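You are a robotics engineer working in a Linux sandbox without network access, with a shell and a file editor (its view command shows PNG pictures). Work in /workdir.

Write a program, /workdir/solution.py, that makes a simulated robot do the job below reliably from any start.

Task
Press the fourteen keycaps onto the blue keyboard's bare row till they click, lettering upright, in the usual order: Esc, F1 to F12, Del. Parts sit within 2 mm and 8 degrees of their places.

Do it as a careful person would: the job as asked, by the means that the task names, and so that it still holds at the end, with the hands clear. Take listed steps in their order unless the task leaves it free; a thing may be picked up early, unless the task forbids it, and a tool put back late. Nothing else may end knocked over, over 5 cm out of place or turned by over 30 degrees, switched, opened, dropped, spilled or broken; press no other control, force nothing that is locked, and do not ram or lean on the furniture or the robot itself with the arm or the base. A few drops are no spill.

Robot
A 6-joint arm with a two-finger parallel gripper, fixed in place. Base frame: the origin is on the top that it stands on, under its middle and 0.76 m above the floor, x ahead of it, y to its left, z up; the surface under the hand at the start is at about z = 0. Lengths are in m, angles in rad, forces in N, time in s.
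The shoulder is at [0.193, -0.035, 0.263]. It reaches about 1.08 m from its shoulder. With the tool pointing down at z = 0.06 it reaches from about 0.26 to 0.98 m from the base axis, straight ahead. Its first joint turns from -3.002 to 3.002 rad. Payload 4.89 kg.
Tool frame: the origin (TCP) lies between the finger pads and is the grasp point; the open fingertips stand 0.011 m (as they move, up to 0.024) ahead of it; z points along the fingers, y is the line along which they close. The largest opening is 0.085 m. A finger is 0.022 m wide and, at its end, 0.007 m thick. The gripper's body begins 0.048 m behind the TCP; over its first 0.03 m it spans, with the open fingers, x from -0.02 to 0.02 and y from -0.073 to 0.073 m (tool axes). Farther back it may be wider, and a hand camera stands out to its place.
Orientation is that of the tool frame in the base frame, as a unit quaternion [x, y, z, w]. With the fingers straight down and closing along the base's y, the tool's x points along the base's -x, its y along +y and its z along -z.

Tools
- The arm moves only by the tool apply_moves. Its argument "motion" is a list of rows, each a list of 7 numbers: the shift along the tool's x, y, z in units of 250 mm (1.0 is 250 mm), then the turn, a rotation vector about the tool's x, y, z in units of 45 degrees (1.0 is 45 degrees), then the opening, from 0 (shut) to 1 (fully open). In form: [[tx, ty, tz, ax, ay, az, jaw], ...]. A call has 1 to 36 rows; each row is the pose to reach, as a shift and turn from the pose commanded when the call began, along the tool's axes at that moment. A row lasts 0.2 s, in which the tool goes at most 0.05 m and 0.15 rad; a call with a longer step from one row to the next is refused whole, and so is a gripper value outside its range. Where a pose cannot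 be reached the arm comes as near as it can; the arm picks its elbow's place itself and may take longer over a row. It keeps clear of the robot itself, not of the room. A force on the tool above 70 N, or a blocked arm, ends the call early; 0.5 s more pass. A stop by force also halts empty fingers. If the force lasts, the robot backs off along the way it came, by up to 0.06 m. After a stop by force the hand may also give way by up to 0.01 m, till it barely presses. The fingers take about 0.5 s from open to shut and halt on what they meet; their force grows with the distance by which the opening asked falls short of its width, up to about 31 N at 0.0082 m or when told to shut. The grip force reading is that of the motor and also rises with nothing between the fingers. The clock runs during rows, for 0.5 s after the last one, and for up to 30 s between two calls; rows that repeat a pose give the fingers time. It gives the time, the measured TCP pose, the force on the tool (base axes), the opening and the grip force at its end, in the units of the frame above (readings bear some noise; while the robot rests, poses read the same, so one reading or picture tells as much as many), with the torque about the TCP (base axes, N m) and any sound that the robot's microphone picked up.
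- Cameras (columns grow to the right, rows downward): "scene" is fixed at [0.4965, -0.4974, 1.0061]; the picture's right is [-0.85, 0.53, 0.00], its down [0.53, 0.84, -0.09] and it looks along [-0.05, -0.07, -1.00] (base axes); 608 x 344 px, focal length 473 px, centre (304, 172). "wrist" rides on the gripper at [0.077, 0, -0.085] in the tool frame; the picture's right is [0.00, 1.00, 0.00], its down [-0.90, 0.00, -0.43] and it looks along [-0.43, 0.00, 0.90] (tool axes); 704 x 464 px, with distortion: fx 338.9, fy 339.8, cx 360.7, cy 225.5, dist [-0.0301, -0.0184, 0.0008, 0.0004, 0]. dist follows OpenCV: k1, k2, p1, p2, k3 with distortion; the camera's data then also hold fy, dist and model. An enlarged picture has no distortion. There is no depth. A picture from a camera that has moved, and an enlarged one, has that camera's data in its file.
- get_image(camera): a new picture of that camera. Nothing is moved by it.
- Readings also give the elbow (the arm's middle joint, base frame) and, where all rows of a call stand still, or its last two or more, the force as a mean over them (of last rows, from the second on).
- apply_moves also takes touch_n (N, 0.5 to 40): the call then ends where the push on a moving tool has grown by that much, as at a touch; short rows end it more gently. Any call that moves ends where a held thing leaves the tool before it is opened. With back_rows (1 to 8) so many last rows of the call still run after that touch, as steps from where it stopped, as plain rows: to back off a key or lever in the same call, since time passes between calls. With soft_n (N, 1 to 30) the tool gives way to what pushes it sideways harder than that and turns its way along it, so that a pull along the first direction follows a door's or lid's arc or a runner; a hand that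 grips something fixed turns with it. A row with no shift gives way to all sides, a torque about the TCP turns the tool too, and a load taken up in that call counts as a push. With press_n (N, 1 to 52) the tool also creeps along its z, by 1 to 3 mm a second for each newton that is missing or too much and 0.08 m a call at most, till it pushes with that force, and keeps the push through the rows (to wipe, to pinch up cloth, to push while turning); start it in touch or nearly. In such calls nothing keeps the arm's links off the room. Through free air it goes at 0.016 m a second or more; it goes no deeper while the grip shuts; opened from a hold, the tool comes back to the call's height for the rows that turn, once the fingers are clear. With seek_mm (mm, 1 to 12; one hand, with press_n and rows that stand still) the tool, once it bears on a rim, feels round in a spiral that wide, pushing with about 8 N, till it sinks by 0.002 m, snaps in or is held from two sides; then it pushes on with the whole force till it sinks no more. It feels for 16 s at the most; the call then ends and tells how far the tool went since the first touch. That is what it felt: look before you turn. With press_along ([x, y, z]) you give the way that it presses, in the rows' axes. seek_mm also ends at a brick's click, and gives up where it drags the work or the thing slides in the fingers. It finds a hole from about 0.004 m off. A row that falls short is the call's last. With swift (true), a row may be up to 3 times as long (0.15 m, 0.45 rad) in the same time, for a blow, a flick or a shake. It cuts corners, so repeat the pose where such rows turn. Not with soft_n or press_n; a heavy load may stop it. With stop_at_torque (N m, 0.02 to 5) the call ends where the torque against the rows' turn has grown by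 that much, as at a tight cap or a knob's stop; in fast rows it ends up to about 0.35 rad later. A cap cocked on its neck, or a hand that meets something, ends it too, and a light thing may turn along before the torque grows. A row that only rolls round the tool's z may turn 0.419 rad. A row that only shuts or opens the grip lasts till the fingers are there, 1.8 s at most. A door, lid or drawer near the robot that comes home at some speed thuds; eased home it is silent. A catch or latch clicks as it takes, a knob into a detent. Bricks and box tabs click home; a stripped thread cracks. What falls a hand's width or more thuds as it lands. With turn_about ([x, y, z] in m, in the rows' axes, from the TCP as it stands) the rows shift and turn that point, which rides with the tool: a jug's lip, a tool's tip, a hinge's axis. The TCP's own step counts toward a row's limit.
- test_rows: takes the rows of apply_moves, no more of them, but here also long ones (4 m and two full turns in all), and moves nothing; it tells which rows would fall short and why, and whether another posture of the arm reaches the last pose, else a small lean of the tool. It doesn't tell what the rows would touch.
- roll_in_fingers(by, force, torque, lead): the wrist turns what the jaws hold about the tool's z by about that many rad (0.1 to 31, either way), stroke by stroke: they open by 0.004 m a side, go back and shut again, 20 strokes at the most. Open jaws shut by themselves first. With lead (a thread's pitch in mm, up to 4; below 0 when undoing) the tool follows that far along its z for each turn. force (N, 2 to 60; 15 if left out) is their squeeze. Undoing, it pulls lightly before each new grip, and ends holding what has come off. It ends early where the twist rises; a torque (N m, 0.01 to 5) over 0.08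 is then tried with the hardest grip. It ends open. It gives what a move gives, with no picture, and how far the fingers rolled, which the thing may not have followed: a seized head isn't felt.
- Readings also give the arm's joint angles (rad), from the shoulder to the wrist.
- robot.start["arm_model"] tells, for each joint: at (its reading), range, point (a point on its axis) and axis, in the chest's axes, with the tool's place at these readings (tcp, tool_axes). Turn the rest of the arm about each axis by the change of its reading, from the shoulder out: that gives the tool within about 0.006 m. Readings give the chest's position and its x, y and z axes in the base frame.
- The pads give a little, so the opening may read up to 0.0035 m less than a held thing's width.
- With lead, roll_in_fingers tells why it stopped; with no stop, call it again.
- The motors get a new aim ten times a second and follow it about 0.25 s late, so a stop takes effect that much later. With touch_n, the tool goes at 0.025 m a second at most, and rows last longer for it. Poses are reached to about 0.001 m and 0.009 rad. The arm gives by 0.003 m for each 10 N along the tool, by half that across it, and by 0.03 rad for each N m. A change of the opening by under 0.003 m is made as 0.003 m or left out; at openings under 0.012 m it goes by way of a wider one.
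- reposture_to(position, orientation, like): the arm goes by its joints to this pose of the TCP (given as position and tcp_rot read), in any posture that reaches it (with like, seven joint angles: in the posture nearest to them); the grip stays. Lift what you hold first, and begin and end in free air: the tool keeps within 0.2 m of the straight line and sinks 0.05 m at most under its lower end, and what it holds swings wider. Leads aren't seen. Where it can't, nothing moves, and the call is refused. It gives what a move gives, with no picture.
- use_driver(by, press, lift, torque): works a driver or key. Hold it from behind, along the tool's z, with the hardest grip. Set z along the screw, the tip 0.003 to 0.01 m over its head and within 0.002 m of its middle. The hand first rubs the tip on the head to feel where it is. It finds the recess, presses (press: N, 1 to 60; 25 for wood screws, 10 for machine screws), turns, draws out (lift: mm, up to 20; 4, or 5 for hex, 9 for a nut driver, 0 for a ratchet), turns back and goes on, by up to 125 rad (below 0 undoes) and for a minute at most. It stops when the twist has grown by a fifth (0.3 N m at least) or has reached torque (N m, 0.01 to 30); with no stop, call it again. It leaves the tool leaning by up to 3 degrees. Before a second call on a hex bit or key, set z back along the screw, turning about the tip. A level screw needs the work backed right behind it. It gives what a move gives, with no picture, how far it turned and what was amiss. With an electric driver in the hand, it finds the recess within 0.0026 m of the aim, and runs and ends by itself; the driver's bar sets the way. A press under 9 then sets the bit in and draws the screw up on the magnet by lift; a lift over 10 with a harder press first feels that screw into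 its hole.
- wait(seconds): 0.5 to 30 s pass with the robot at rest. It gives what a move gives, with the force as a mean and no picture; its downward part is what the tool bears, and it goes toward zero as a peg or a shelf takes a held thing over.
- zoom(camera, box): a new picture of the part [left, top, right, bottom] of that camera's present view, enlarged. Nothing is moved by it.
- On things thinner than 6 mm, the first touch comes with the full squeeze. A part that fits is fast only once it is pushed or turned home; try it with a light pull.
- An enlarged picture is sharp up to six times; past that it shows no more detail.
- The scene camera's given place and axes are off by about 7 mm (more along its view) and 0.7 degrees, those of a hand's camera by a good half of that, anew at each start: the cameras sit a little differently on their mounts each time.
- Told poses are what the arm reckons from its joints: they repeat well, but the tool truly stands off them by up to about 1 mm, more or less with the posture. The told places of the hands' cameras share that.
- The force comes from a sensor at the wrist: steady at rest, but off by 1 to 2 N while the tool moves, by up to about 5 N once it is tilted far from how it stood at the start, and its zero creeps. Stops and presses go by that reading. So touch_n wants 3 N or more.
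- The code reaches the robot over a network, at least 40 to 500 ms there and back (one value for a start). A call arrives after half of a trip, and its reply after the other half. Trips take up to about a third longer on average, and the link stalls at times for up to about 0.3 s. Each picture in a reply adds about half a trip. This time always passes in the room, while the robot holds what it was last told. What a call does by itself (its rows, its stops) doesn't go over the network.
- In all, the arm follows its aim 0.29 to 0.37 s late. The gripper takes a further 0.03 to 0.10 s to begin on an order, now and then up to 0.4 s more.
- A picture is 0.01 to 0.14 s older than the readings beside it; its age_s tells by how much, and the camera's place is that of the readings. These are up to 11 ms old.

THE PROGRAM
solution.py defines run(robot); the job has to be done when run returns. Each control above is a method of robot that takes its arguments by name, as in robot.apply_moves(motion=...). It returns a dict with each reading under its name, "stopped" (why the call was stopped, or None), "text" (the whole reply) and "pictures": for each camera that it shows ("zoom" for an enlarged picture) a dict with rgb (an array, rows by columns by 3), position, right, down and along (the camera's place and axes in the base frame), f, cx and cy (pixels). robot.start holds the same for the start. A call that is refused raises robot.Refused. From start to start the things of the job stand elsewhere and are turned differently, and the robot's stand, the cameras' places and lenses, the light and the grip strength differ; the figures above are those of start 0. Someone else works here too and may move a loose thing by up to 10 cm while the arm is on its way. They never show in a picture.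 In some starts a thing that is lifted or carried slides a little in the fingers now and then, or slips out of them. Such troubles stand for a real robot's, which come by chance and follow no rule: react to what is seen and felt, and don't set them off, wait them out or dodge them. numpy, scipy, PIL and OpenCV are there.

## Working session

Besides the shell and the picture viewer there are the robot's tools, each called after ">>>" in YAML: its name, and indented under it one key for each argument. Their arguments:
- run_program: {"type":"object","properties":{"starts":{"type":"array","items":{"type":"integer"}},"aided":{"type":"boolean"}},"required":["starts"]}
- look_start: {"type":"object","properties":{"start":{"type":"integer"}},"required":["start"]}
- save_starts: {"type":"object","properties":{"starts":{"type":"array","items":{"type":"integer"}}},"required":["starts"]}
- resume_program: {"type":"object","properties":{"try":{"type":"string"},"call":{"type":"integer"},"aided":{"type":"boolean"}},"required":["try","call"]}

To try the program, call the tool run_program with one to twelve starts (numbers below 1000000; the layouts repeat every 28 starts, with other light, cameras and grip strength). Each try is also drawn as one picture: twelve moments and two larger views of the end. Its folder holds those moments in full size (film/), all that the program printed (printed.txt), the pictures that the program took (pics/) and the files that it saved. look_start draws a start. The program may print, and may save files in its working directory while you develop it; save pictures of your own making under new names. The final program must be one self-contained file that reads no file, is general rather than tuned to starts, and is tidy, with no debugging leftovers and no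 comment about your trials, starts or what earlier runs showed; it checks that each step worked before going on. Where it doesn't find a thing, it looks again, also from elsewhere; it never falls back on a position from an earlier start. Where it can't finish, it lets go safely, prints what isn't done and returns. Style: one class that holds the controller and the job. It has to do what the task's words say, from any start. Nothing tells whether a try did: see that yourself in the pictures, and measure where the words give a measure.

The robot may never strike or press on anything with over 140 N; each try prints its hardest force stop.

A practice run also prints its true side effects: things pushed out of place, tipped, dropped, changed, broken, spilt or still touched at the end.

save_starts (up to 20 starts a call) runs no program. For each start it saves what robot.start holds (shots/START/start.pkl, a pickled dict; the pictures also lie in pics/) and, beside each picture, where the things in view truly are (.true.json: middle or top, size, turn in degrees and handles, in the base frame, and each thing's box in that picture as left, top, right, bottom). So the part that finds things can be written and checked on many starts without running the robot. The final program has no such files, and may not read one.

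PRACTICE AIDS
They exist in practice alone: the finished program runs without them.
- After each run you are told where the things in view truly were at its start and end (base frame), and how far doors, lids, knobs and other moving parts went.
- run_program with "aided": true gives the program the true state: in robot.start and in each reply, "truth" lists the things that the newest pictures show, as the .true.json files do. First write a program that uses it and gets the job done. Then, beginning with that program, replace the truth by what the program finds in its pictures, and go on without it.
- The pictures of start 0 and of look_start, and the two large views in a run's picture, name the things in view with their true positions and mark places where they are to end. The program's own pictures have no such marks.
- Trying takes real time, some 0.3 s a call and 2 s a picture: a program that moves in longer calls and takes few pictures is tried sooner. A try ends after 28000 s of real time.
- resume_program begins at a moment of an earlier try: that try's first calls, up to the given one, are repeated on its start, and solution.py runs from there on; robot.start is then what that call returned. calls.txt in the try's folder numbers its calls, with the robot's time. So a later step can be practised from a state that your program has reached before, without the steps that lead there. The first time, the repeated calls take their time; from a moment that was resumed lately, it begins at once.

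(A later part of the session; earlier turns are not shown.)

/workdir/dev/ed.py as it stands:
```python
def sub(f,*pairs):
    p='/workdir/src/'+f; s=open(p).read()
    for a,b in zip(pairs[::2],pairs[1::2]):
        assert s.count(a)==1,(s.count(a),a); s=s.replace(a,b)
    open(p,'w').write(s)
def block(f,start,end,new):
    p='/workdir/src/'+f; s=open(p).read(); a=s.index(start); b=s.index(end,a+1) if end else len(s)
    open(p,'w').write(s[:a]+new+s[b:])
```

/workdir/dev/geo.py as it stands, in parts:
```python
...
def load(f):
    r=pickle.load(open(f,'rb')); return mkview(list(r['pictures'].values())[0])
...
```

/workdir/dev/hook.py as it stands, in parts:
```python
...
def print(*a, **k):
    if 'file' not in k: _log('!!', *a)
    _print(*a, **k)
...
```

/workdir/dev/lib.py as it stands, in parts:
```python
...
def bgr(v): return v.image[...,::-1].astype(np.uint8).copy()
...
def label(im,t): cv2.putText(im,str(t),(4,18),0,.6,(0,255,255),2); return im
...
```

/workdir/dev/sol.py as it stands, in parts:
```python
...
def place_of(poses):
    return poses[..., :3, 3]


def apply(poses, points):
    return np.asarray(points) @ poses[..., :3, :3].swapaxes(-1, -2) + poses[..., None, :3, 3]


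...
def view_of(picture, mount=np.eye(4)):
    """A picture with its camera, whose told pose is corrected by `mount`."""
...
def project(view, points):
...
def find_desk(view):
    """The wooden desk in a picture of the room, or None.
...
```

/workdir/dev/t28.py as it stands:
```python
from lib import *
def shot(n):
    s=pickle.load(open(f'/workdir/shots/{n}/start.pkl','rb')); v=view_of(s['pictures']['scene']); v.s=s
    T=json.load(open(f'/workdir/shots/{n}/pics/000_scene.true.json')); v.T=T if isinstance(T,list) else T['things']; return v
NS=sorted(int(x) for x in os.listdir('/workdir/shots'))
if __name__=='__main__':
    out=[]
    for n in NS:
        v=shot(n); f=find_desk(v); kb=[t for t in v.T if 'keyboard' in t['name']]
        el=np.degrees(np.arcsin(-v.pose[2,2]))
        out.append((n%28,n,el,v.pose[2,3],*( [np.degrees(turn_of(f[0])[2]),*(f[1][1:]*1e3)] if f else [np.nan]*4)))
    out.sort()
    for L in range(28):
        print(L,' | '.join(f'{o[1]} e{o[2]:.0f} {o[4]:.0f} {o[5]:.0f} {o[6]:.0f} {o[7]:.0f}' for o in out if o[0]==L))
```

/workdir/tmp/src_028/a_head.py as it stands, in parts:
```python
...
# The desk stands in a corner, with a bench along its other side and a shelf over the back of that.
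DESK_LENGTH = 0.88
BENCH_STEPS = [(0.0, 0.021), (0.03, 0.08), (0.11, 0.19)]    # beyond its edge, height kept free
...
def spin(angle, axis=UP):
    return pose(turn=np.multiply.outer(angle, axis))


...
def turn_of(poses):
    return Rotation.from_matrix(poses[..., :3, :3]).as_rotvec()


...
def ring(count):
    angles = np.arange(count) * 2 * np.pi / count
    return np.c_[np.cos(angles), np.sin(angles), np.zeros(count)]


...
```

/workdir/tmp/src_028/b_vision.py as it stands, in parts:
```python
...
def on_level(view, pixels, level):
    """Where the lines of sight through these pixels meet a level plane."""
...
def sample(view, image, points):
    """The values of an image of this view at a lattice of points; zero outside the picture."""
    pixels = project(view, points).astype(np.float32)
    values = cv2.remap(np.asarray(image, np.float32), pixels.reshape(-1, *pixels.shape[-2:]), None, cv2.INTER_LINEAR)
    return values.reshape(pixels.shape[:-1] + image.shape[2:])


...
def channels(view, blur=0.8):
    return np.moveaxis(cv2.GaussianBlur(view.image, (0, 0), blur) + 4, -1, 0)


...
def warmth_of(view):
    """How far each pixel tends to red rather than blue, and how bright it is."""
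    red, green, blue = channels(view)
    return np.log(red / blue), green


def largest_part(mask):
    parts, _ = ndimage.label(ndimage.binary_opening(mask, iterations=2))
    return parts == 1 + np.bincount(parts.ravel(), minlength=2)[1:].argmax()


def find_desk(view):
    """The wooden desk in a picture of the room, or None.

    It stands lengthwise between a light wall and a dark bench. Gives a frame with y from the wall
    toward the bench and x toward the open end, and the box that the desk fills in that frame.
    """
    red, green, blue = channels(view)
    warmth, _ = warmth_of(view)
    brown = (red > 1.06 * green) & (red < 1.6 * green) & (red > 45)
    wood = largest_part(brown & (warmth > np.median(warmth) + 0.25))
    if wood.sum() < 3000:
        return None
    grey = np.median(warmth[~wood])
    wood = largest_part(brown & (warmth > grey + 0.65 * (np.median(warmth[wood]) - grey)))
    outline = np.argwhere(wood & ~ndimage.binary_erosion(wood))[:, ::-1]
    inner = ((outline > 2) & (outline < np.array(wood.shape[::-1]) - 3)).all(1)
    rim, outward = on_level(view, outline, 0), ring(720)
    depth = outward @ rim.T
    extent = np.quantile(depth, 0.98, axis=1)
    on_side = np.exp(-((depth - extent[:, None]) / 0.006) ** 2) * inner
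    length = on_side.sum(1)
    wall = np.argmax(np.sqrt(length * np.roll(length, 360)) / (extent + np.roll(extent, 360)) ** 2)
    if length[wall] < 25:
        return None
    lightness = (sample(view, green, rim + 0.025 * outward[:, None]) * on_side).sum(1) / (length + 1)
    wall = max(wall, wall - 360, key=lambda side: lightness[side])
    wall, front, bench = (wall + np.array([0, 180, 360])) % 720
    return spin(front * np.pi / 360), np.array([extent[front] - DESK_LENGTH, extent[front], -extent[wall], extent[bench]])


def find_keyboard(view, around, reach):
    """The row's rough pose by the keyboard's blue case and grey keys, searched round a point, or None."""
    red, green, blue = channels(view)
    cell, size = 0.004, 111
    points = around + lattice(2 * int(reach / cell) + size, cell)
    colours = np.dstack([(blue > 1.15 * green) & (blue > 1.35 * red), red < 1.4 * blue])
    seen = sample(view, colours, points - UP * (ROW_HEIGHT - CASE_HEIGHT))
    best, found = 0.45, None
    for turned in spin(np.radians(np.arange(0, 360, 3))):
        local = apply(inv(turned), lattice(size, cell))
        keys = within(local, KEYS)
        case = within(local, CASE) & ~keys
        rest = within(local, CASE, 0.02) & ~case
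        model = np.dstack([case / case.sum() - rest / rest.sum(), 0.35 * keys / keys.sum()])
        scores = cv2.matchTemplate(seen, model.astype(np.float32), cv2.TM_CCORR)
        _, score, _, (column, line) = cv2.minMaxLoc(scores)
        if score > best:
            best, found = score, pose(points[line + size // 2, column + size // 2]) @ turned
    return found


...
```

```bash
cd /workdir; sed -n 420,760p src/c_job.py; cat dev/lib.py; cat dev/hook.py
```

```text
        fits = (abs(held[:, 1, 1]) > 0.97) & (abs(tip_height(held) - GRIP_HEIGHT - 0.0008) < 0.0035)
        fits = np.tile(fits, (len(twists), 1))
        for poses in (tools, self.sighting_pose(tools, held)):
            fits[fits] = self.can_stand(poses[fits], margin)
        cost = np.where(fits, strain(tools) + 30 * abs(twists)[:, None] + 6 * np.maximum(-lean_of(held), 0), np.inf)
        return tools[cost.argmin(0), np.arange(len(held))], cost.min(0)

    def sighting_pose(self, tools, held):
        """Over a seat, drawn back so that the camera sees the stem past the held cap."""
        ray = unit(place_of(held) - place_of(self.eye))
        past = np.einsum('...ij,...j->...i', tools[..., :3, :3], np.cross((0, 1, 0), ray))
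        back = unit(past * (-1, -1, 0))
        height = 0.027
        shift = np.maximum(0.017 + height * past[..., 2:], 0) / np.maximum(norm(past[..., :2], axis=-1, keepdims=True), 0.5)
        return pose(height * UP + shift * back) @ tools

    def choose_grip(self, number):
        """The best grip on a loose cap: rather one that can go straight to the seat, and a new one."""
        self.update_relief(without=number)
        grips = grips_on(self.loose[number])
        cost = grips.cost + self.effort(grips.tool) + np.minimum(self.seating(number, grips.held)[1], 3.5)
        blocked = np.array([-self.finger_room(*grip) for grip in zip(grips.tool, grips.opening + 0.002)])
        cost += np.interp(blocked, [0, 0.001, 0.1], [0, 4.5, 34])
        for grip in self.tried[number]:
            same_line = (gap(grip.tool, grips.tool)[0] < 0.04) & (abs(grips.tool[:, :3, 1] @ grip.tool[:3, 1]) > 0.98)
            cost += 1.5 * same_line + 1.0 * (gap(grip.held, grips.held)[1] < 0.04)
        cost[~(self.can_stand(grips.tool, 0.005) & self.can_stand(lifted(grips.tool, HOVER), 0.005))] = np.inf
        best = cost.argmin()
        if cost[best] > 30:
            raise RuntimeError('there is no room or reach to grip it')
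        return SimpleNamespace(tool=grips.tool[best], held=grips.held[best], opening=grips.opening[best],
                               hemmed_in=blocked[best] > 0.005)

    def look_again(self, number):
        """Renews the pose of a loose cap that lies just under the hand."""
        middle = middle_of(self.loose.pop(number))
        view = self.picture()
        self.register(self.read(view, middle))
        if number not in self.loose:
            self.read_all(view)
        if number not in self.loose:
            raise RuntimeError('it does not lie where it was thought to')

    def drag_clear(self, number):
        """Draws a cap that leaves the fingers no room out into the open, under the shut fingertips."""
        corners = apply(self.loose[number], CORNERS)
        top = np.r_[corners[:, :2].mean(0), corners[:, 2].max()]
        spots = self.free_spots(without=number)
        goal = self.come_over(pose(top - UP * CAP_HEIGHT))
        shift = pose(0.02 * unit((spots[norm(spots - top, axis=1).argmin()] - top) * (1, 1, 0)))
        if self.feel_down(lifted(goal, -0.003), 0.008):
            self.move(self.line_to(lifted(self.aim, -0.001), 0.001) + self.line_to(shift @ lifted(self.aim, -0.001), 0.003))
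            self.loose[number] = shift @ self.loose[number]
        self.rise(0.03)

    def pick(self, number):
        """Takes a loose cap, after a fresh look at it from just above."""
        grip = self.choose_grip(number)
        for _ in range(4):
            self.opening = grip.opening
            self.travel(lifted(grip.tool, HOVER))
            self.look_again(number)
            grip = self.choose_grip(number)
            distance, angle = gap(self.aim, lifted(grip.tool, HOVER))
            if grip.hemmed_in and self.loose[number][2, 3] < self.level + CASE_HEIGHT - 0.001:
                self.drag_clear(number)
                grip = self.choose_grip(number)
            elif distance < 0.015 and angle < 0.3:
                break
        else:
            self.travel(lifted(grip.tool, HOVER))
        self.tried[number].append(grip)
        self.opening = grip.opening
        touched = self.feel_down(grip.tool, 0.007)
        cap = self.loose[number]
        if apply(self.tool, finger_points(0))[:, 2].min() > apply(cap, CORNERS)[:, 2].max() - 0.0035:
            raise RuntimeError('the fingers met something on the way down')
        self.set_opening(0.0)
        if not self.gripping():
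            raise RuntimeError('the fingers did not shut on it')
        self.held, self.carried = inv(self.tool) @ grip.tool @ grip.held, number
        del self.loose[number]
        self.hold_width = self.width if cap[2, 2] > np.cos(0.1) and not touched else None
        self.rise(HOVER)
        self.check_hold(self.picture())

    def gripping(self):
        return 0.012 < self.width < 0.021

    def check_hold(self, view):
        """Sees how the cap sits in the fingers now. If it has slid, the grip is no longer fit for seating;
        as its sides taper, that shows in the opening too."""
        if self.hold_width is None:
            return
        cap = self.tool @ self.held
        close = self.close_up(view, apply(cap, [UP * CAP_HEIGHT])[0])
        slack = np.where(abs(self.held[1, :2]) > 0.7, 0.1, 0.02)
        reading = read_cap(close, cap, slack, np.linspace(-0.24, 0.24, 5), [self.carried])
        if (reading.score < LEGIBLE or abs(self.width - self.hold_width) > 0.00045
                or abs(reading.pose[2, 3] - cap[2, 3]) > 0.0035 or reading.pose[:3, 2] @ cap[:3, 2] < np.cos(0.12)):
            self.hold_width = None
        else:
            self.held = inv(self.tool) @ drawn_to(close, reading.pose, cap[2, 3])

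    def free_spots(self, without=None):
        """Points on the desk and on the trays round which the ground is known to be even and bare."""
        self.update_relief(without)
        window = round(0.066 / MAP_CELL)
        ground = np.where(self.wood == 0, np.float32(1), self.relief)
        brush = np.ones((window, window), np.uint8)
        even = (cv2.dilate(ground, brush) == cv2.erode(ground, brush)) & (ground >= 0) & (ground < 0.01)
        spots = lattice(101, 0.025).reshape(-1, 3)
        spots = spots[even[self.cell_of(spots)] & (abs(norm(spots - SHOULDER * (1, 1, 0), axis=1) - 0.6) < 0.27)]
        if len(spots) == 0:
            raise RuntimeError('there is no free spot')
        spots[:, 2] = self.level + np.minimum(self.relief[self.cell_of(spots)], TRAY_FLOOR)
        return spots

    def set_down(self, tilt=0.0):
        """Sets the held cap on a free spot, upright or tilted so as far as the hand can, and turned so
        that it can be taken for seating from there."""
        spots = self.free_spots()
        detour = norm(spots - place_of(self.tool), axis=1) + norm(spots - place_of(self.seat(self.carried)), axis=1)
        caps = (pose(spots[np.argsort(detour)[:120:3]])[:, None] @ spin(np.arange(16) * np.pi / 8)).reshape(-1, 4, 4)
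        grips = grips_on(np.eye(4))
        seating = grips.cost + self.seating(self.carried, grips.held)[1]
        onward = np.full(len(caps), 20.0)
        for index in np.argsort(seating)[:4]:
            again = caps @ grips.tool[index]
            fine = self.can_stand(again)
            onward[fine] = np.minimum(onward, seating[index] + self.effort(again))[fine]
        lean, middle = lean_of(self.held), middle_of(self.held)
        tilts = np.unique(lean - np.clip(lean - tilt, [-0.75, -0.5, -0.2], [1.0, 0.7, 0.35]))
        helds = pose(middle, np.outer(tilts, (0, 1, 0))) @ pose(-middle) @ self.held
        tools = caps @ inv(helds)[:, None]
        cost = onward + 20 * abs(tilts - tilt)[:, None] + self.effort(tools)
        cost += 2 * norm(place_of(caps - self.tool), axis=1)
        cost[~(self.can_stand(tools, 0.004) & self.can_stand(lifted(tools, HOVER), 0.004))] = np.inf
        if not np.isfinite(cost).any():
            raise RuntimeError('there is no free spot to set it down')
        way, spot = np.unravel_index(cost.argmin(), cost.shape)
        self.held = helds[way]
        self.travel(lifted(tools[way, spot], HOVER))
        self.feel_down(lifted(tools[way, spot], -0.004), 0.012)
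        self.let_go(OPEN + 0.005, HOVER)
        self.loose[self.carried] = caps[spot]

    def let_go(self, opening, height):
        self.loose[self.carried], self.held = self.tool @ self.held, None
        self.set_opening(opening)
        self.rise(height)

    def locate_seat(self, number, view):
        """Shifts the row onto a seat's stem as it shows now; False if the keyboard is not where it was."""
        level = self.row[2, 3]
        stems = apply(inv(self.row), on_level(view, find_stems(view, level), level))
        offsets = stems[:, None, :2] - np.outer(SEATS, (1, 0))
        mine = norm(offsets[:, number], axis=1)
        astray = within(stems, CASE) & (norm(offsets[:, self.bare()], axis=2).min(1) > 0.007)
        if not len(stems) or mine.min() > 0.005 or astray.sum() > 1:
            return False
        self.row = self.row @ pose((*offsets[mine.argmin(), number], 0))
        return True

    def set_on_switch(self, number):
        """Sets the held cap lightly on its switch; False if it is not held in a way that allows that."""
        sighted = False
        for _ in range(4):
            (goal,), (cost,) = self.seating(number, self.held[None], 0.0005)
            if self.hold_width is None or np.isinf(cost):
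                return False
            if sighted:
                break
            self.travel(self.sighting_pose(goal, self.held))
            view = self.picture()
            self.check_hold(view)
            sighted = self.locate_seat(number, view)
            if not sighted and self.hold_width:
                self.fit_row([self.find_row()], calibrate=False)
        else:
            raise RuntimeError('its switch cannot be seen')
        self.clicked = False
        self.feel_down(lifted(goal, -0.003), 0.0095)
        if not self.clicked and self.tool[2, 3] > goal[2, 3] + 0.0035:
            self.rise(0.03)
            return False
        self.let_go(RELEASE, 0.03)
        return True

    def on_switch(self, number):
        """Whether a cap that was just looked at lies on its own switch, lettering upright."""
        off = inv(self.seat(number)) @ self.loose[number]
        return norm(place_of(off)) < 0.006 and norm(turn_of(off)) < 0.2 and abs(turn_of(off)[2]) < 0.1

    def come_over(self, cap, other_than=None):
        """Brings the shut fingers over a cap, and gives the pose in which they bear on its top."""
        tools, cost = pushes_on(cap)
        cost += 2 * self.effort(tools) + 300 * np.maximum(-0.002 - self.finger_room(tools, 0), 0)
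        if other_than is not None:
            cost += gap(other_than, tools)[1] < 0.8
        cost[~(self.can_stand(tools, 0.004) & self.can_stand(lifted(tools, 0.02), 0.004))] = np.inf
        if np.isinf(cost.min()):
            raise RuntimeError('its top is out of reach')
        self.travel(lifted(tools[cost.argmin()], 0.02))
        self.set_opening(0.0)
        return tools[cost.argmin()]

    def press(self, number):
        """Presses a cap that lies on its switch with the shut fingers, till it clicks."""
        goal = None
        for _ in range(2):
            goal = self.come_over(self.seat(number), other_than=goal)
            self.push(goal)
            self.rise(0.025)
            if self.clicked:
                return
        raise RuntimeError('it does not click')

    def push(self, goal):
        """Pushes down harder step by step. The fingertips keep their spot, as they would tip the cap
        and jam it, but under a hard push they rock it a little."""
        idle, step = self.force, 0.001
        self.feel_down(lifted(goal, -0.002), 0.008)
        spot = apply(self.tool, [UP * TIP])[0]
        for rocking in np.tile(0.0007 * ring(5), (5, 1)):
            load, height = self.force - idle, self.tool[2, 3] - goal[2, 3]
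            if self.clicked or height < -0.005 or (height > 0.0035 and load[2] > 15):
                return
            shift = 0.7 * (spot - apply(self.tool, [UP * TIP])[0]) + 0.0001 * load + rocking * (load[2] > 30)
            shift[2] = -step * np.clip((HARDEST_PUSH - load[2]) / 5, -1, 1)
            self.move([pose(shift) @ self.aim] * 2)
            step = np.clip(step * 5 / max(self.force[2] - idle[2] - load[2], 2.5), 0.0008, 0.003)

    def find_cap(self, number):
        """Looks for a cap; one that has tumbled is set upright, a quarter turn at a time."""
        for _ in range(4):
            self.survey({number})
            if number in self.loose:
                return
            if TUMBLED not in self.loose:
                break
            self.pick(TUMBLED)
            tilt = lean_of(self.held) - np.arcsin(self.tool[2, 0])
            self.set_down(tilt - np.sign(tilt) * TIPPING_TURN)
            self.tried[TUMBLED].clear()
            del self.loose[TUMBLED]
        raise RuntimeError('it was not found')

    def fit(self, number):
        """One go at fitting a cap."""
        self.find_cap(number)
        for _ in range(3):
            self.pick(number)
            if self.set_on_switch(number):
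                break
            self.set_down()
        else:
            raise RuntimeError('no grip on it suits its seat')
        self.look_again(number)
        if not self.on_switch(number):
            raise RuntimeError('it did not stay on its switch')
        if not self.clicked:
            self.press(number)
        self.seated.add(number)
        del self.loose[number]
        self.update_relief()

    # ------------------------------------------------------------------ the whole job

    def get_clear(self):
        """Gets the hand clear after a mishap, with any cap in it set down."""
        if self.held is None and self.opening == 0:
            self.set_opening(max(self.width + 0.006, RELEASE))
        self.rise(np.clip(HOVER - self.finger_room(self.tool, OPEN), 0, HOVER))
        if self.held is not None:
            self.set_down()

    def persist(self, name, tries, step, *arguments):
        """Does a step, starting over after each mishap, and tells whether it got done."""
        for _ in range(tries):
            try:
                if self.troubled:
                    self.get_clear()
                self.troubled = False
                step(*arguments)
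                return True
            except (RuntimeError, self.robot.Refused) as trouble:
                print(f'{name}: {trouble}')
                self.troubled = True
        return False

    def check_row(self):
        """Takes caps off the list of fitted ones where a stem shows bare after all."""
        view = self.look_at(place_of(self.row), 0.26, self.row[:3, 0])
        if view is None:
            raise RuntimeError('it cannot be seen')
        level = self.row[2, 3]
        stems = on_level(view, find_stems(view, level), level)
        for number in list(self.seated):
            if (norm(stems - place_of(self.seat(number)), axis=1) < 0.004).any():
                self.seated.remove(number)

    def withdraw(self):
        """Leaves the hand empty, open and clear of the work."""
        if self.held is not None:
            self.feel_down(lifted(self.tool, self.level - self.tool[2, 3]), 0.07)
            self.held = None
        self.set_opening(OPEN)
        self.rise(np.clip(self.level + 0.13 - self.tool[2, 3], 0.002, 0.1))

    def run(self):
        if self.persist('Desk', 2, self.find_work) and self.persist('Keyboard', 3, self.calibrate):
            self.persist('Caps', 3, self.survey, set(self.bare()))
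            for _ in range(2):
                for number in self.bare():
                    self.persist(LABELS[number], 6, self.fit, number)
                self.persist('Row', 2, self.check_row)
                if not self.bare():
                    break
        self.troubled = False
        self.persist('Hand', 2, self.withdraw)
        missing = [LABELS[number] for number in self.bare()]
        print('Not fitted: ' + ', '.join(missing) if missing else 'All fourteen caps clicked into place.')


def run(robot):
    KeycapFitter(robot).run()
import sys,pickle,json,time,glob,os; sys.path.insert(0,'/workdir/dev')
from sol import *
from tile import tile
np.set_printoptions(precision=2,suppress=True,linewidth=190)
def ld(f,mount=None):
    d=pickle.load(open(f,'rb')); d['pic']['rgb']=cv2.imdecode(d['pic']['rgb'],-1); v=view_of(d['pic'],d['mount'] if mount is None else mount); v.d=d; v.name=f; return v
def bgr(v): return v.image[...,::-1].astype(np.uint8).copy()
def run_dir(n): return glob.glob(f'/workdir/runs/{int(n):03d}_*')[0]
def pic(n,c,**k): return ld(glob.glob(run_dir(n)+f'/v{int(c):04d}_*')[0],**k)
def mm(T): return f'{place_of(T)*1e3} {np.degrees(turn_of(T))}'
def label(im,t): cv2.putText(im,str(t),(4,18),0,.6,(0,255,255),2); return im
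def scatter(sets,title,W=480,H=400):
    im=np.full((H,W,3),255,np.uint8); A=np.vstack([s for s,_,_ in sets]); lo,hi=A.min(0),A.max(0)
    f=lambda p:np.c_[40+(p[:,0]-lo[0])/(hi[0]-lo[0])*(W-50),H-25-(p[:,1]-lo[1])/(hi[1]-lo[1])*(H-50)].astype(int)
    for s,c,r in sets:
        for p in f(s): cv2.circle(im,tuple(map(int,p)),r,c,-1)
    for t in np.linspace(0,1,5):
        v=lo+t*(hi-lo); p=f(v[None])[0]
        cv2.putText(im,f'{v[0]:.2f}',(int(p[0])-25,H-6),0,.42,0,1); cv2.putText(im,f'{v[1]:.2f}',(0,int(p[1])),0,.42,0,1)
    cv2.putText(im,title,(60,15),0,.55,0,1); return im
# ---- development hook (not part of the final program)
import pickle, time as _t, sys as _sys, traceback as _tb, functools as _ft
np.set_printoptions(precision=2, suppress=True, linewidth=200)
_LOG = open('log.txt', 'w')
def _log(*a): print(*a, file=_LOG, flush=True)
class _Proxy:
    def __init__(s, r):
        s._r = r; s.start = r.start
        if 'position' not in s.start or not s.start.get('pictures') or 'wrist' not in s.start['pictures']: s.start = {**r.wait(seconds=0.5), 'pictures': r.get_image(camera='wrist')['pictures']}
        s.Refused = r.Refused; s.n = 0; s.truth = r.start.get('truth'); s.t = 0; s.job = None
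        if s.truth: pickle.dump(s.truth, open('truth.pkl', 'wb'))
    def __getattr__(s, name):
        def call(**k):
            rep = getattr(s._r, name)(**k); s.n += 1
            who = [f.name for f in _tb.extract_stack()[:-1] if f.name not in ('wrap', 'run', '<module>', 'move', 'call')][-3:]
            if rep.get('truth') is not None: s.truth = rep['truth']
            if rep.get('pictures'):
                p = list(rep['pictures'].values())[0]; j = s.job
                pickle.dump(dict(pic={**p, 'rgb': cv2.imencode('.png', np.asarray(p['rgb']))[1]}, truth=rep.get('truth'), who=who, mount=j.mount, tones=j.tones, row=j.row, tool=j.tool, held=j.held, bounds=j.bounds, desk=j.desk), open(f'v{s.n:04d}_{name[:4]}.pkl', 'wb'))
                _log(f'#{s.n}', name, '/'.join(who))
            else:
                s.t = rep.get('time', s.t)
                _log(f'#{s.n} t{s.t:.0f}', '/'.join(who), len(k.get('motion', [])), np.array(rep['position']) * 1e3, 'F', rep.get('mean force', rep['force']), 'w', rep['grip_width'], rep['grip_force'], rep.get('heard') or '', (rep['stopped'] or '')[:110])
            return rep
        return call
def _mm(T): return f'{place_of(T)*1e3} {np.degrees(turn_of(T))}'
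def _true_caps(j): return [(t, pose([*t['centre'][:2], t['foot_top_z'][0]]) @ spin(np.radians(t['yaw']))) for t in (j.robot.truth or []) if t['name'] == 'keycap']
def _err(j, T):
    c = _true_caps(j)
    if not c: return ''
    t, P = min(c, key=lambda x: gap(x[1], T)[0])
    return f"ERR {(place_of(T)-place_of(P))*1e3} {np.degrees(turn_of(inv(P)@T))} tilt {t['tilt']}"
def _after(name):
    def deco(f):
        old = getattr(KeycapFitter, name)
        def wrap(s, *a, **k):
            r = old(s, *a, **k); f(s, r, *a, **k); return r
        setattr(KeycapFitter, name, wrap)
    return deco
@_after('read')
def _(s, r, view, place, *a, **k): _log('  read', place * 1e3, r and f'{(LABELS+['TUMBLED'])[r.number]} {r.score:.3f} {_mm(r.pose)} {_err(s, r.pose)}')
@_after('check_hold')
def _(s, r, *a, **k):
    g = _G[0]; _log('  held', (LABELS+['TUMBLED'])[s.carried], f'{_last[0].score:.3f}', 'vs plan', _mm(inv(g.held) @ s.held), 'tip', round(tip_height(s.held) * 1e3, 1), _err(s, s.tool @ s.held), '' if s.hold_width else 'UNFIT')
_G = [None]; _last = [None]; _rc = read_cap
def read_cap(*a, **k): _last[0] = _rc(*a, **k); return _last[0]
@_after('choose_grip')
def _(s, g, n, *a, **k):
    _G[0] = g; _log('  grip', (LABELS+['TUMBLED'])[n], 'lean', round(np.degrees(np.arcsin(g.tool[2, 0]))), 'open', round(g.opening * 1e3), 'direct', s.seating(n, g.held[None])[1], 'room', round(float(s.finger_room(g.tool, g.opening)) * 1e3, 1), 'q', arm_for(g.tool)[0])
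_ls = KeycapFitter.locate_seat
def _locate(s, n, view):
    old = s.row; r = _ls(s, n, view); _log('  seat', LABELS[n], _mm(inv(old) @ s.row) if r else None); return r
KeycapFitter.locate_seat = _locate
@_after('feel_down')
def _(s, r, goal, *a, **k): _log('  touch', _tb.extract_stack()[-3].name, r, s.clicked, (place_of(s.tool) - place_of(goal)) * 1e3, 'lean', round(np.degrees(np.arccos(-goal[2, 2].clip(-1, 1)))))
@_after('on_switch')
def _(s, r, n, *a, **k): _log('  sits', LABELS[n], r, f'{_last[0].score:.3f}', _mm(inv(s.seat(n)) @ s.loose[n]))
@_after('fit_row')
def _(s, r, sg, **k):
    kb = [t for t in (s.robot.truth or []) if 'keyboard' in t['name']]
    e = kb and _mm(inv(pose([*kb[0]['centre'][:2], kb[0]['foot_top_z'][0] + ROW_HEIGHT]) @ spin(np.radians(kb[0]['yaw'])) @ pose((0, .053, 0))) @ s.row)
    _log('  row', [len(x[1]) for x in sg], 'mount', _mm(s.mount), 'level', round(s.level * 1e3, 1), 'ERR', e)
@_after('survey')
def _(s, r, w, *a, **k):
    if len(w) > 1: _log('  survey', sorted(s.loose), 'tones', np.array(s.tones), 'bounds', s.bounds * 1e3, s.rough_bounds * 1e3)
_print = print
def print(*a, **k):
    if 'file' not in k: _log('!!', *a)
    _print(*a, **k)
def run(robot):
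    p = _Proxy(robot); j = KeycapFitter(p); p.job = j; t0 = _t.process_time()
    try: j.run()
    finally:
        if j.relief is not None:
            cv2.imwrite('relief.png', np.dstack([np.clip(j.relief * 6000 + 20, 0, 255), (j.wood > 0) * 120, (j.wood < 0) * 80]).astype(np.uint8))
        print('calls', p.n, 'time', p.t, 'cpu', round(_t.process_time() - t0))
```

```bash
cd /workdir/dev; cat > t29.py <<'E'
from t28 import *
ims=[]
for n in map(int,sys.argv[1:]):
    v=shot(n); im=bgr(v); f=find_desk(v)
    if f:
        desk,bb=f
        P=project(v,apply(desk,[(bb[0],bb[2],0),(bb[1],bb[2],0),(bb[1],bb[3],0),(bb[0],bb[3],0)])).astype(np.int32)
        cv2.polylines(im,[P],True,(0,255,0),1); cv2.line(im,tuple(map(int,P[0])),tuple(map(int,P[1])),(0,0,255),2)
    ims.append(label(cv2.resize(im,(608,344)),str(n)))
while len(ims)%3: ims.append(ims[0]*0)
cv2.imwrite('o.png',np.vstack([np.hstack(ims[i:i+3]) for i in range(0,len(ims),3)]))
E
python3 t29.py 122 237 1 28 38 218 265 234 66; python3 t28.py
```

```text
0 0 e85 45 101 -1092 -529 | 28 e37 44 146 -1077 -511 | 224 e76 45 81 -1073 -519 | 252 e68 45 93 -1093 -542
1 1 e32 89 163 -1075 -523 | 29 e48 90 112 -1077 -530 | 225 e52 90 128 -1071 -519 | 253 e84 89 90 -1084 -524
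2 2 e73 134 107 -999 -437 | 30 e67 136 78 -974 -418 | 226 e78 134 112 -981 -429 | 254 e72 135 99 -979 -419
3 3 e81 45 141 -1127 -570 | 31 e67 45 169 -1135 -579 | 227 e68 45 149 -1148 -586 | 255 e73 45 148 -1129 -569
4 4 e79 0 645 -351 217 | 32 e80 0 664 -341 233 | 200 e75 -1 656 -338 237 | 228 e55 -0 665 -332 240 | 256 e77 0 642 -338 222
5 5 e69 45 100 -1094 -535 | 33 e69 45 85 -1094 -539 | 201 e71 46 92 -1096 -532 | 229 e82 45 119 -1095 -530 | 257 e70 46 92 -1064 -510
6 6 e65 90 97 -1081 -528 | 34 e88 90 85 -1089 -528 | 202 e76 90 104 -1099 -538 | 230 e82 90 97 -1081 -525 | 258 e65 90 86 -1074 -521
7 7 e47 90 173 -1034 -488 | 35 e47 90 169 -1021 -467 | 203 e73 90 147 -1032 -482 | 231 e67 90 156 -1038 -476 | 259 e75 90 145 -1049 -483
8 8 e81 135 144 -1081 -522 | 36 e79 134 160 -1047 -505 | 204 e53 134 165 -1084 -527 | 232 e85 135 150 -1089 -524 | 260 e50 136 178 -1070 -523
9 9 e80 134 163 -1096 -540 | 37 e73 135 141 -1067 -507 | 205 e75 134 176 -1073 -517 | 233 e83 135 140 -1087 -532 | 261 e73 135 150 -1073 -517
10 10 e46 136 159 -991 -430 | 38 e37 134 187 -950 -411 | 122 e14 134 -15 -912 -412 | 206 e82 134 160 -981 -420 | 234 e40 136 178 -996 -426 | 262 e41 135 184 -987 -430
11 11 e81 90 118 -1138 -580 | 39 e82 90 147 -1131 -578 | 207 e68 90 145 -1145 -581 | 235 e75 90 142 -1127 -571 | 263 e68 90 153 -1129 -572
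12 12 e68 90 162 -1132 -571 | 208 e79 90 149 -1140 -582 | 236 e74 90 147 -1131 -572 | 264 e74 90 149 -1128 -580
13 13 e82 -0 653 -341 231 | 209 e76 0 634 -346 210 | 237 e78 nan nan nan nan | 265 e36 0 662 -358 217
14 14 e78 135 135 -1082 -528 | 210 e78 135 145 -1087 -525 | 238 e70 134 137 -1083 -526 | 266 e70 136 119 -1099 -536
15 15 e83 135 146 -1125 -573 | 211 e49 134 193 -1135 -580 | 239 e74 136 138 -1139 -577 | 267 e89 134 147 -1118 -563
16 16 e82 135 91 -991 -426 | 212 e80 135 74 -973 -419 | 240 e72 134 71 -986 -424 | 268 e89 136 99 -993 -430
17 17 e78 45 142 -1124 -574 | 213 e72 44 165 -1146 -585 | 241 e70 46 160 -1125 -572 | 269 e47 45 187 -1145 -584
18 18 e78 0 646 -347 221 | 214 e79 -0 665 -334 242 | 242 e78 0 643 -363 190 | 270 e82 -0 652 -344 232
19 19 e73 136 147 -1093 -529 | 215 e73 136 145 -1094 -536 | 243 e68 134 153 -1088 -530 | 271 e68 135 111 -1078 -525
20 20 e77 136 96 -972 -419 | 216 e77 136 82 -995 -433 | 244 e83 134 93 -977 -420 | 272 e77 136 98 -981 -420
21 21 e74 135 158 -1030 -477 | 217 e73 135 146 -1040 -483 | 245 e75 134 154 -1031 -475 | 273 e79 134 184 -1051 -494
22 22 e38 134 153 -1060 -517 | 218 e34 134 152 -1065 -520 | 246 e81 135 93 -1082 -529 | 274 e84 135 88 -1097 -534
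23 23 e75 45 172 -1028 -474 | 219 e69 45 148 -1052 -485 | 247 e75 45 130 -1050 -492 | 275 e66 46 129 -1039 -482
24 24 e71 90 87 -1088 -529 | 220 e83 90 99 -1099 -548 | 248 e80 90 92 -1072 -520 | 276 e73 90 89 -1093 -529
25 25 e86 90 92 -1053 -502 | 221 e78 90 88 -1077 -530 | 249 e81 90 122 -1097 -534 | 277 e80 90 95 -1086 -528
26 26 e74 134 163 -1088 -524 | 222 e76 136 144 -1068 -514 | 250 e86 134 152 -1075 -517 | 278 e44 135 173 -1096 -534
27 27 e52 134 126 -984 -436 | 223 e68 135 131 -980 -428 | 251 e54 134 111 -986 -437Traceback (most recent call last):
  File "/workdir/dev/t29.py", line 4, in <module>
    v=shot(n); im=bgr(v); f=find_desk(v)
  File "/workdir/dev/t28.py", line 3, in shot
    s=pickle.load(open(f'/workdir/shots/{n}/start.pkl','rb')); v=view_of(s['pictures']['scene']); v.s=s
                  ~~~~^^^^^^^^^^^^^^^^^^^^^^^^^^^^^^^^^^^^^^
FileNotFoundError: [Errno 2] No such file or directory: '/workdir/shots/66/start.pkl'
```

View /workdir/dev/o.png

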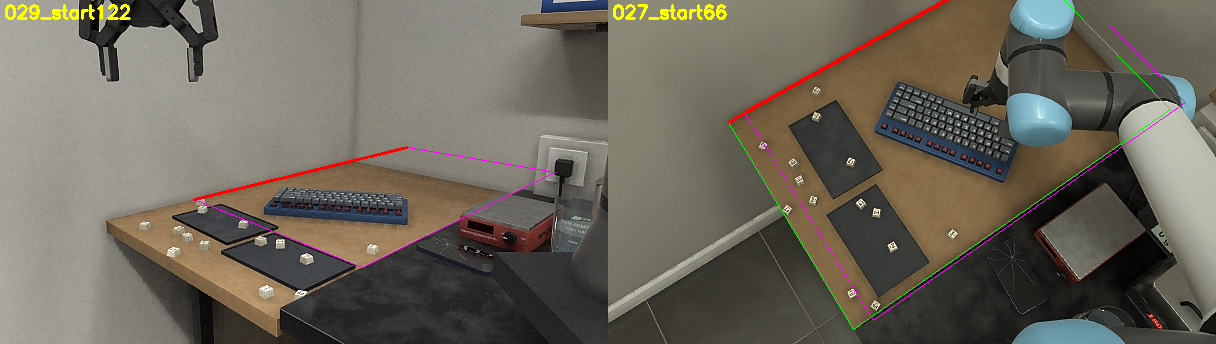

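```bash
cd /workdir/dev; python3 t29.py 122 237 1 28 38 218 265 234 262
```

```text
(no output)
```

View /workdir/dev/o.png

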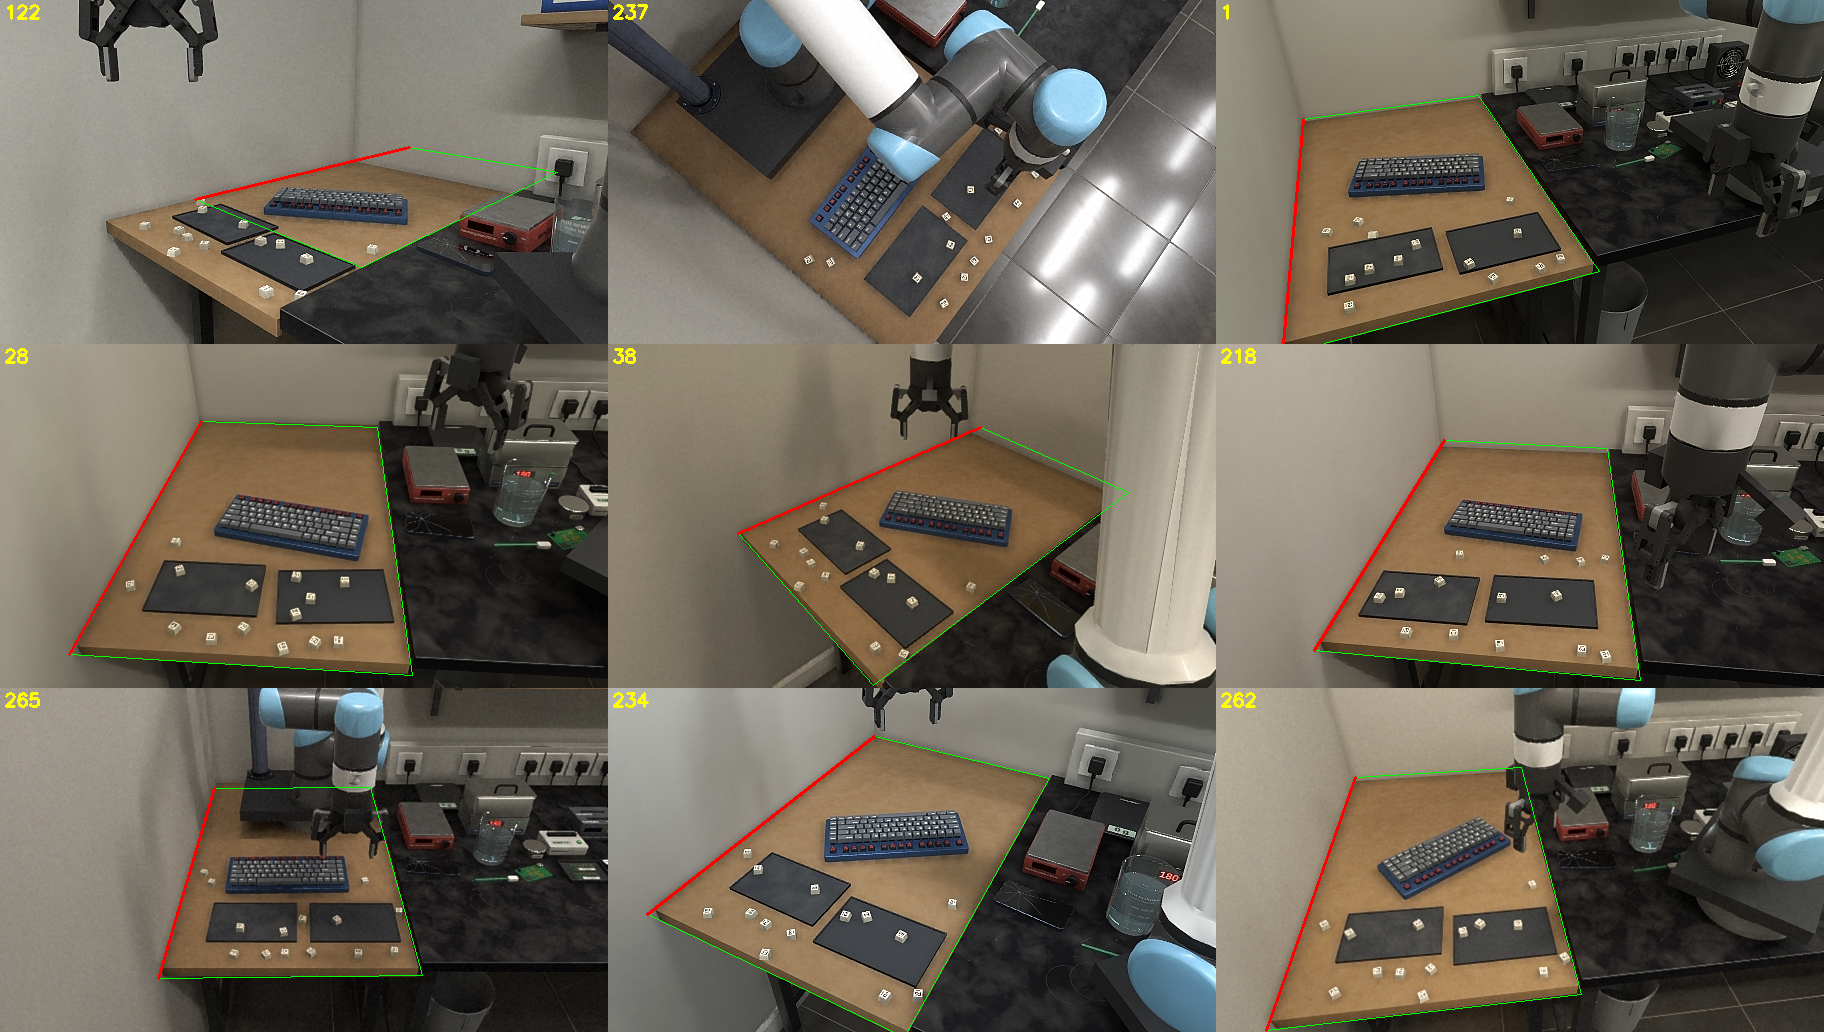

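```bash
cd /workdir/dev; cat > t30.py <<'E'
from t28 import *
v=shot(122); print([ (t['name']) for t in v.T]); 
ims=[]
for n in map(int,sys.argv[1:]):
    v=shot(n); w=view_of(v.s['pictures']['wrist']); print(n,place_of(v.pose),v.s['position'],v.image.shape,w.image.shape,w.lens[0,0])
    ims.append(label(cv2.resize(bgr(w),(470,310)),str(n)))
cv2.imwrite('o.png',np.vstack([np.hstack(ims[i:i+4]) for i in range(0,len(ims),4)]))
E
python3 t30.py 122 237 1 28 3 218 265 12
```

```text
['blue keyboard', 'keycap', 'keycap', 'keycap', 'keycap', 'keycap', 'keycap', 'keycap', 'keycap', 'keycap', 'keycap', 'keycap', 'keycap', 'keycap', 'keycap', 'drying tray']
122 [-0.39  0.37  0.34] [0.15, 0.5421, 0.3204] (344, 608, 3) (464, 704, 3) 338.9
237 [ 0.5  -0.16  0.99] [0.5317, 0.0754, 0.2727] (344, 608, 3) (464, 704, 3) 338.9
1 [0.89 0.71 0.64] [0.4519, 0.3272, 0.2624] (344, 608, 3) (464, 704, 3) 338.9
28 [ 0.86 -0.09  0.64] [0.294, -0.3775, 0.3242] (344, 608, 3) (464, 704, 3) 338.9
3 [ 0.33 -0.47  1.03] [0.2543, -0.5405, 0.287] (344, 608, 3) (464, 704, 3) 338.9
218 [0.05 0.9  0.6 ] [0.2397, 0.5173, 0.2918] (344, 608, 3) (464, 704, 3) 338.9
265 [ 1.34 -0.04  0.82] [0.5941, 0.0541, 0.2782] (344, 608, 3) (464, 704, 3) 338.9
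12 [0.71 0.21 0.96] [0.4259, -0.3762, 0.2281] (344, 608, 3) (464, 704, 3) 338.9
```

View /workdir/dev/o.png

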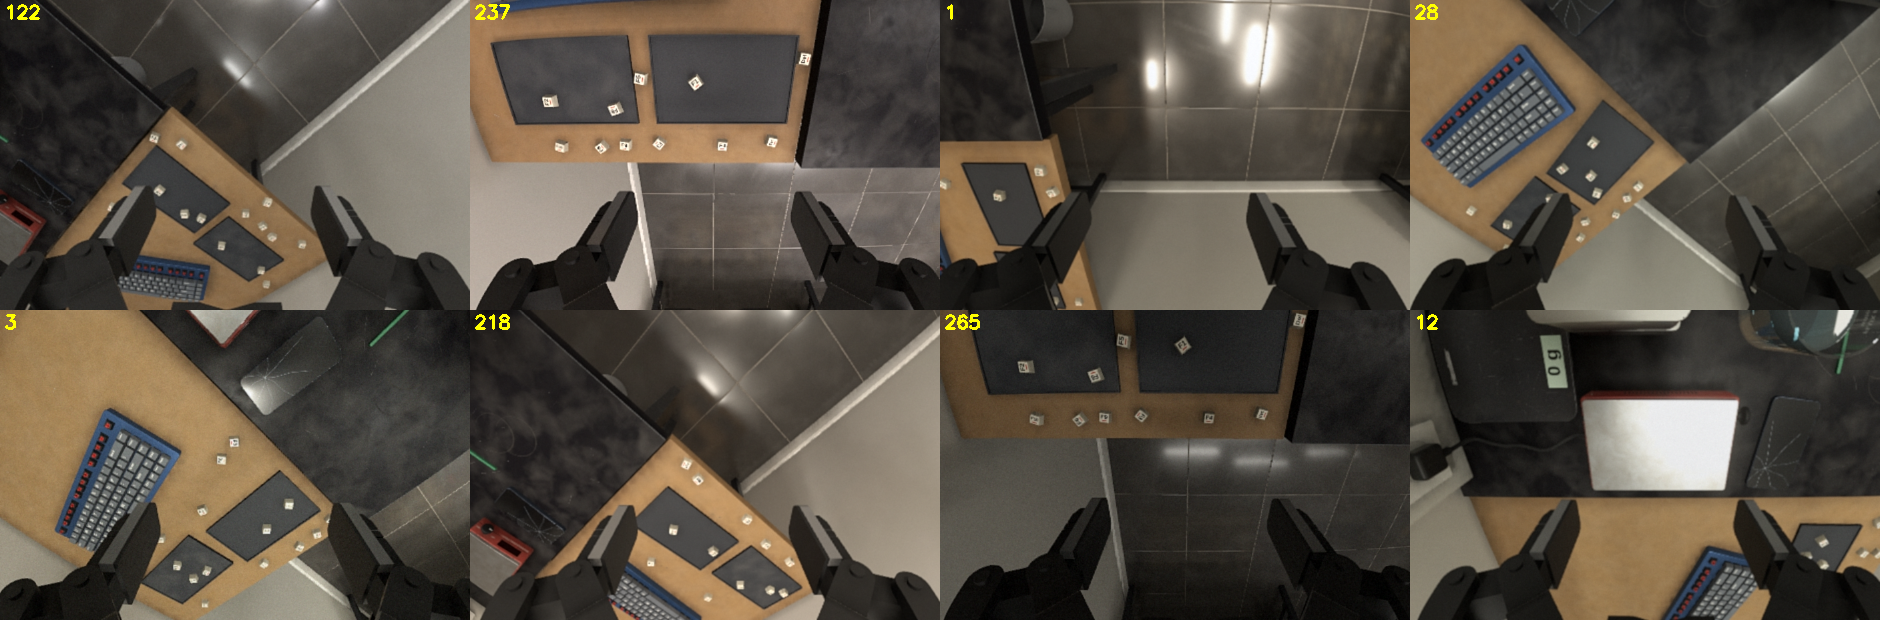

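```bash
cd /workdir/dev; cat ed.py; cat sol.py | head -20; cat build.py; python3 - <<'E'
from t28 import *
R={n:find_desk(shot(n)) for n in NS}
pickle.dump(R,open('old_desk.pkl','wb'))
E
```

```text
def sub(f,*pairs):
    p='/workdir/src/'+f; s=open(p).read()
    for a,b in zip(pairs[::2],pairs[1::2]):
        assert s.count(a)==1,(s.count(a),a); s=s.replace(a,b)
    open(p,'w').write(s)
def block(f,start,end,new):
    p='/workdir/src/'+f; s=open(p).read(); a=s.index(start); b=s.index(end,a+1) if end else len(s)
    open(p,'w').write(s[:a]+new+s[b:])
"""Press the fourteen keycaps onto the bare row of the blue keyboard, from Esc to Del.

Poses are 4x4 matrices in the base frame, and most helpers take stacks of them. A cap's frame lies
in the middle of its foot, x along its lettering and z through its top. The row's frame lies in the
middle of the bare row, x from Esc to Del, at the level of a seated cap's foot.
"""
import base64
import itertools
import zlib
from collections import defaultdict
from types import SimpleNamespace

import cv2
import numpy as np
from numpy.linalg import inv, norm
from scipy import ndimage
from scipy.optimize import least_squares
from scipy.spatial.transform import Rotation

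# The keyboard, its caps and their surroundings (m).
import sys,os
R='/workdir/'
parts=[p for p in ('a_head.py','b_vision.py','c_job.py') if os.path.exists(R+'src/'+p)]
s=''.join(open(R+'src/'+p).read() for p in parts).replace('@LETTERS@',open(R+'tmp/letters.txt').read())
open(R+'dev/sol.py','w').write(s)
for h in sys.argv[1:]: s+='\n'+open(R+'dev/'+h).read()
if len(parts)==3: open(R+'solution.py','w').write(s)
```

```bash
cd /workdir/dev; cat > e2.py <<'E'
from ed import *
block('b_vision.py','def largest_part','def find_keyboard','''def largest_part(mask):
    """The largest patch of a mask, together with those that lie close by it."""
    mask = ndimage.binary_opening(mask, iterations=2)
    parts, _ = ndimage.label(ndimage.binary_dilation(mask, iterations=10))
    return parts * mask == 1 + np.bincount(parts[mask], minlength=2)[1:].argmax()


def find_desk(view, level):
    """The wooden desk in a picture that shows both its sides, or None.

    It stands lengthwise between a light wall and a dark bench. Gives a frame with y from the wall
    toward the bench and x toward the open end, and the box that the desk fills in that frame.
    """
    red, green, blue = channels(view)
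    warmth, _ = warmth_of(view)
    brown = (red > 1.06 * green) & (red < 1.6 * green) & (red > 45)
    wood = largest_part(brown & (warmth > np.median(warmth) + 0.25))
    if wood.sum() < 3000:
        return None
    grey = np.median(warmth[~wood])
    wood = largest_part(brown & (warmth > grey + 0.65 * (np.median(warmth[wood]) - grey)))
    outline = np.argwhere(wood & ~ndimage.binary_erosion(wood))[:, ::-1]
    inner = ((outline > 2) & (outline < np.array(wood.shape[::-1]) - 3)).all(1)
    rim, outward = on_level(view, outline, level), ring(720)
    depth = outward @ rim.T
    extent = np.quantile(depth, 0.98, axis=1)
    on_side = np.exp(-((depth - extent[:, None]) / 0.006) ** 2) * inner
    length, width = on_side.sum(1), extent + np.roll(extent, 360)
    wall = np.argmax(np.sqrt(length * np.roll(length, 360)) / width ** 2)
    if length[wall] < 25 or abs(width[wall] - DESK_WIDTH) > 0.12:
        return None
    lightness = (sample(view, green, rim + 0.025 * outward[:, None]) * on_side).sum(1) / (length + 1)
    wall = max(wall, wall - 360, key=lambda side: lightness[side])
    wall, front, bench = (wall + np.array([0, 180, 360])) % 720
    box = np.array([extent[front] - DESK_LENGTH, extent[front], -extent[wall], extent[bench]])
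    return spin(front * np.pi / 360), box


''')
sub('a_head.py','DESK_LENGTH = 0.88','DESK_LENGTH, DESK_WIDTH = 0.88, 0.57')
E
python3 e2.py; python3 build.py hook.py; cat > t31.py <<'E'
from t28 import *
R=pickle.load(open('old_desk.pkl','rb'))
for n in NS:
    f=find_desk(shot(n),0); o=R[n]
    g=lambda f: f and np.r_[np.degrees(turn_of(f[0])[2]),f[1][1:]*1e3]
    if f is None or o is None or abs((g(f)-g(o))*(10,1,1,1)).max()>12: print(n,g(o),g(f))
E
python3 t31.py
```

```text
122 [ 134.    -14.92 -911.81 -411.92] None
237 None None
262 [ 135.    184.27 -987.31 -429.86] [ 135.    208.06 -987.29 -429.9 ]
```

```bash
cd /workdir/dev; cat > t32.py <<'E'
from t28 import *
import sol
ims=[]
for n in map(int,sys.argv[1:]):
    view=shot(n); level=0
    red, green, blue = channels(view)
    warmth, _ = warmth_of(view)
    brown = (red > 1.06 * green) & (red < 1.6 * green) & (red > 45)
    wood = largest_part(brown & (warmth > np.median(warmth) + 0.25))
    grey = np.median(warmth[~wood])
    wood = largest_part(brown & (warmth > grey + 0.65 * (np.median(warmth[wood]) - grey)))
    outline = np.argwhere(wood & ~ndimage.binary_erosion(wood))[:, ::-1]
    inner = ((outline > 2) & (outline < np.array(wood.shape[::-1]) - 3)).all(1)
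    rim, outward = on_level(view, outline, level), ring(720)
    depth = outward @ rim.T
    extent = np.quantile(depth, 0.98, axis=1)
    on_side = np.exp(-((depth - extent[:, None]) / 0.006) ** 2) * inner
    length, width = on_side.sum(1), extent + np.roll(extent, 360)
    wall = np.argmax(np.sqrt(length * np.roll(length, 360)) / width ** 2)
    print(n,wall/2,length[wall],length[wall-360],width[wall])
    im=bgr(view); im[wood]=(0,120,255); p=outline[(on_side[wall]+on_side[wall-360])>.4]; im[p[:,1],p[:,0]]=(0,255,0); ims.append(im)
cv2.imwrite('o.png',np.hstack(ims))
E
python3 t32.py 122 237 262
```

```text
122 135.0 163.52797978845965 99.37842918872865 0.8041860018822745
237 90.0 18.00796941300016 231.581197790585 0.5232116264149839
262 45.0 230.81645704068072 149.84094626752275 0.5573971340555359
```

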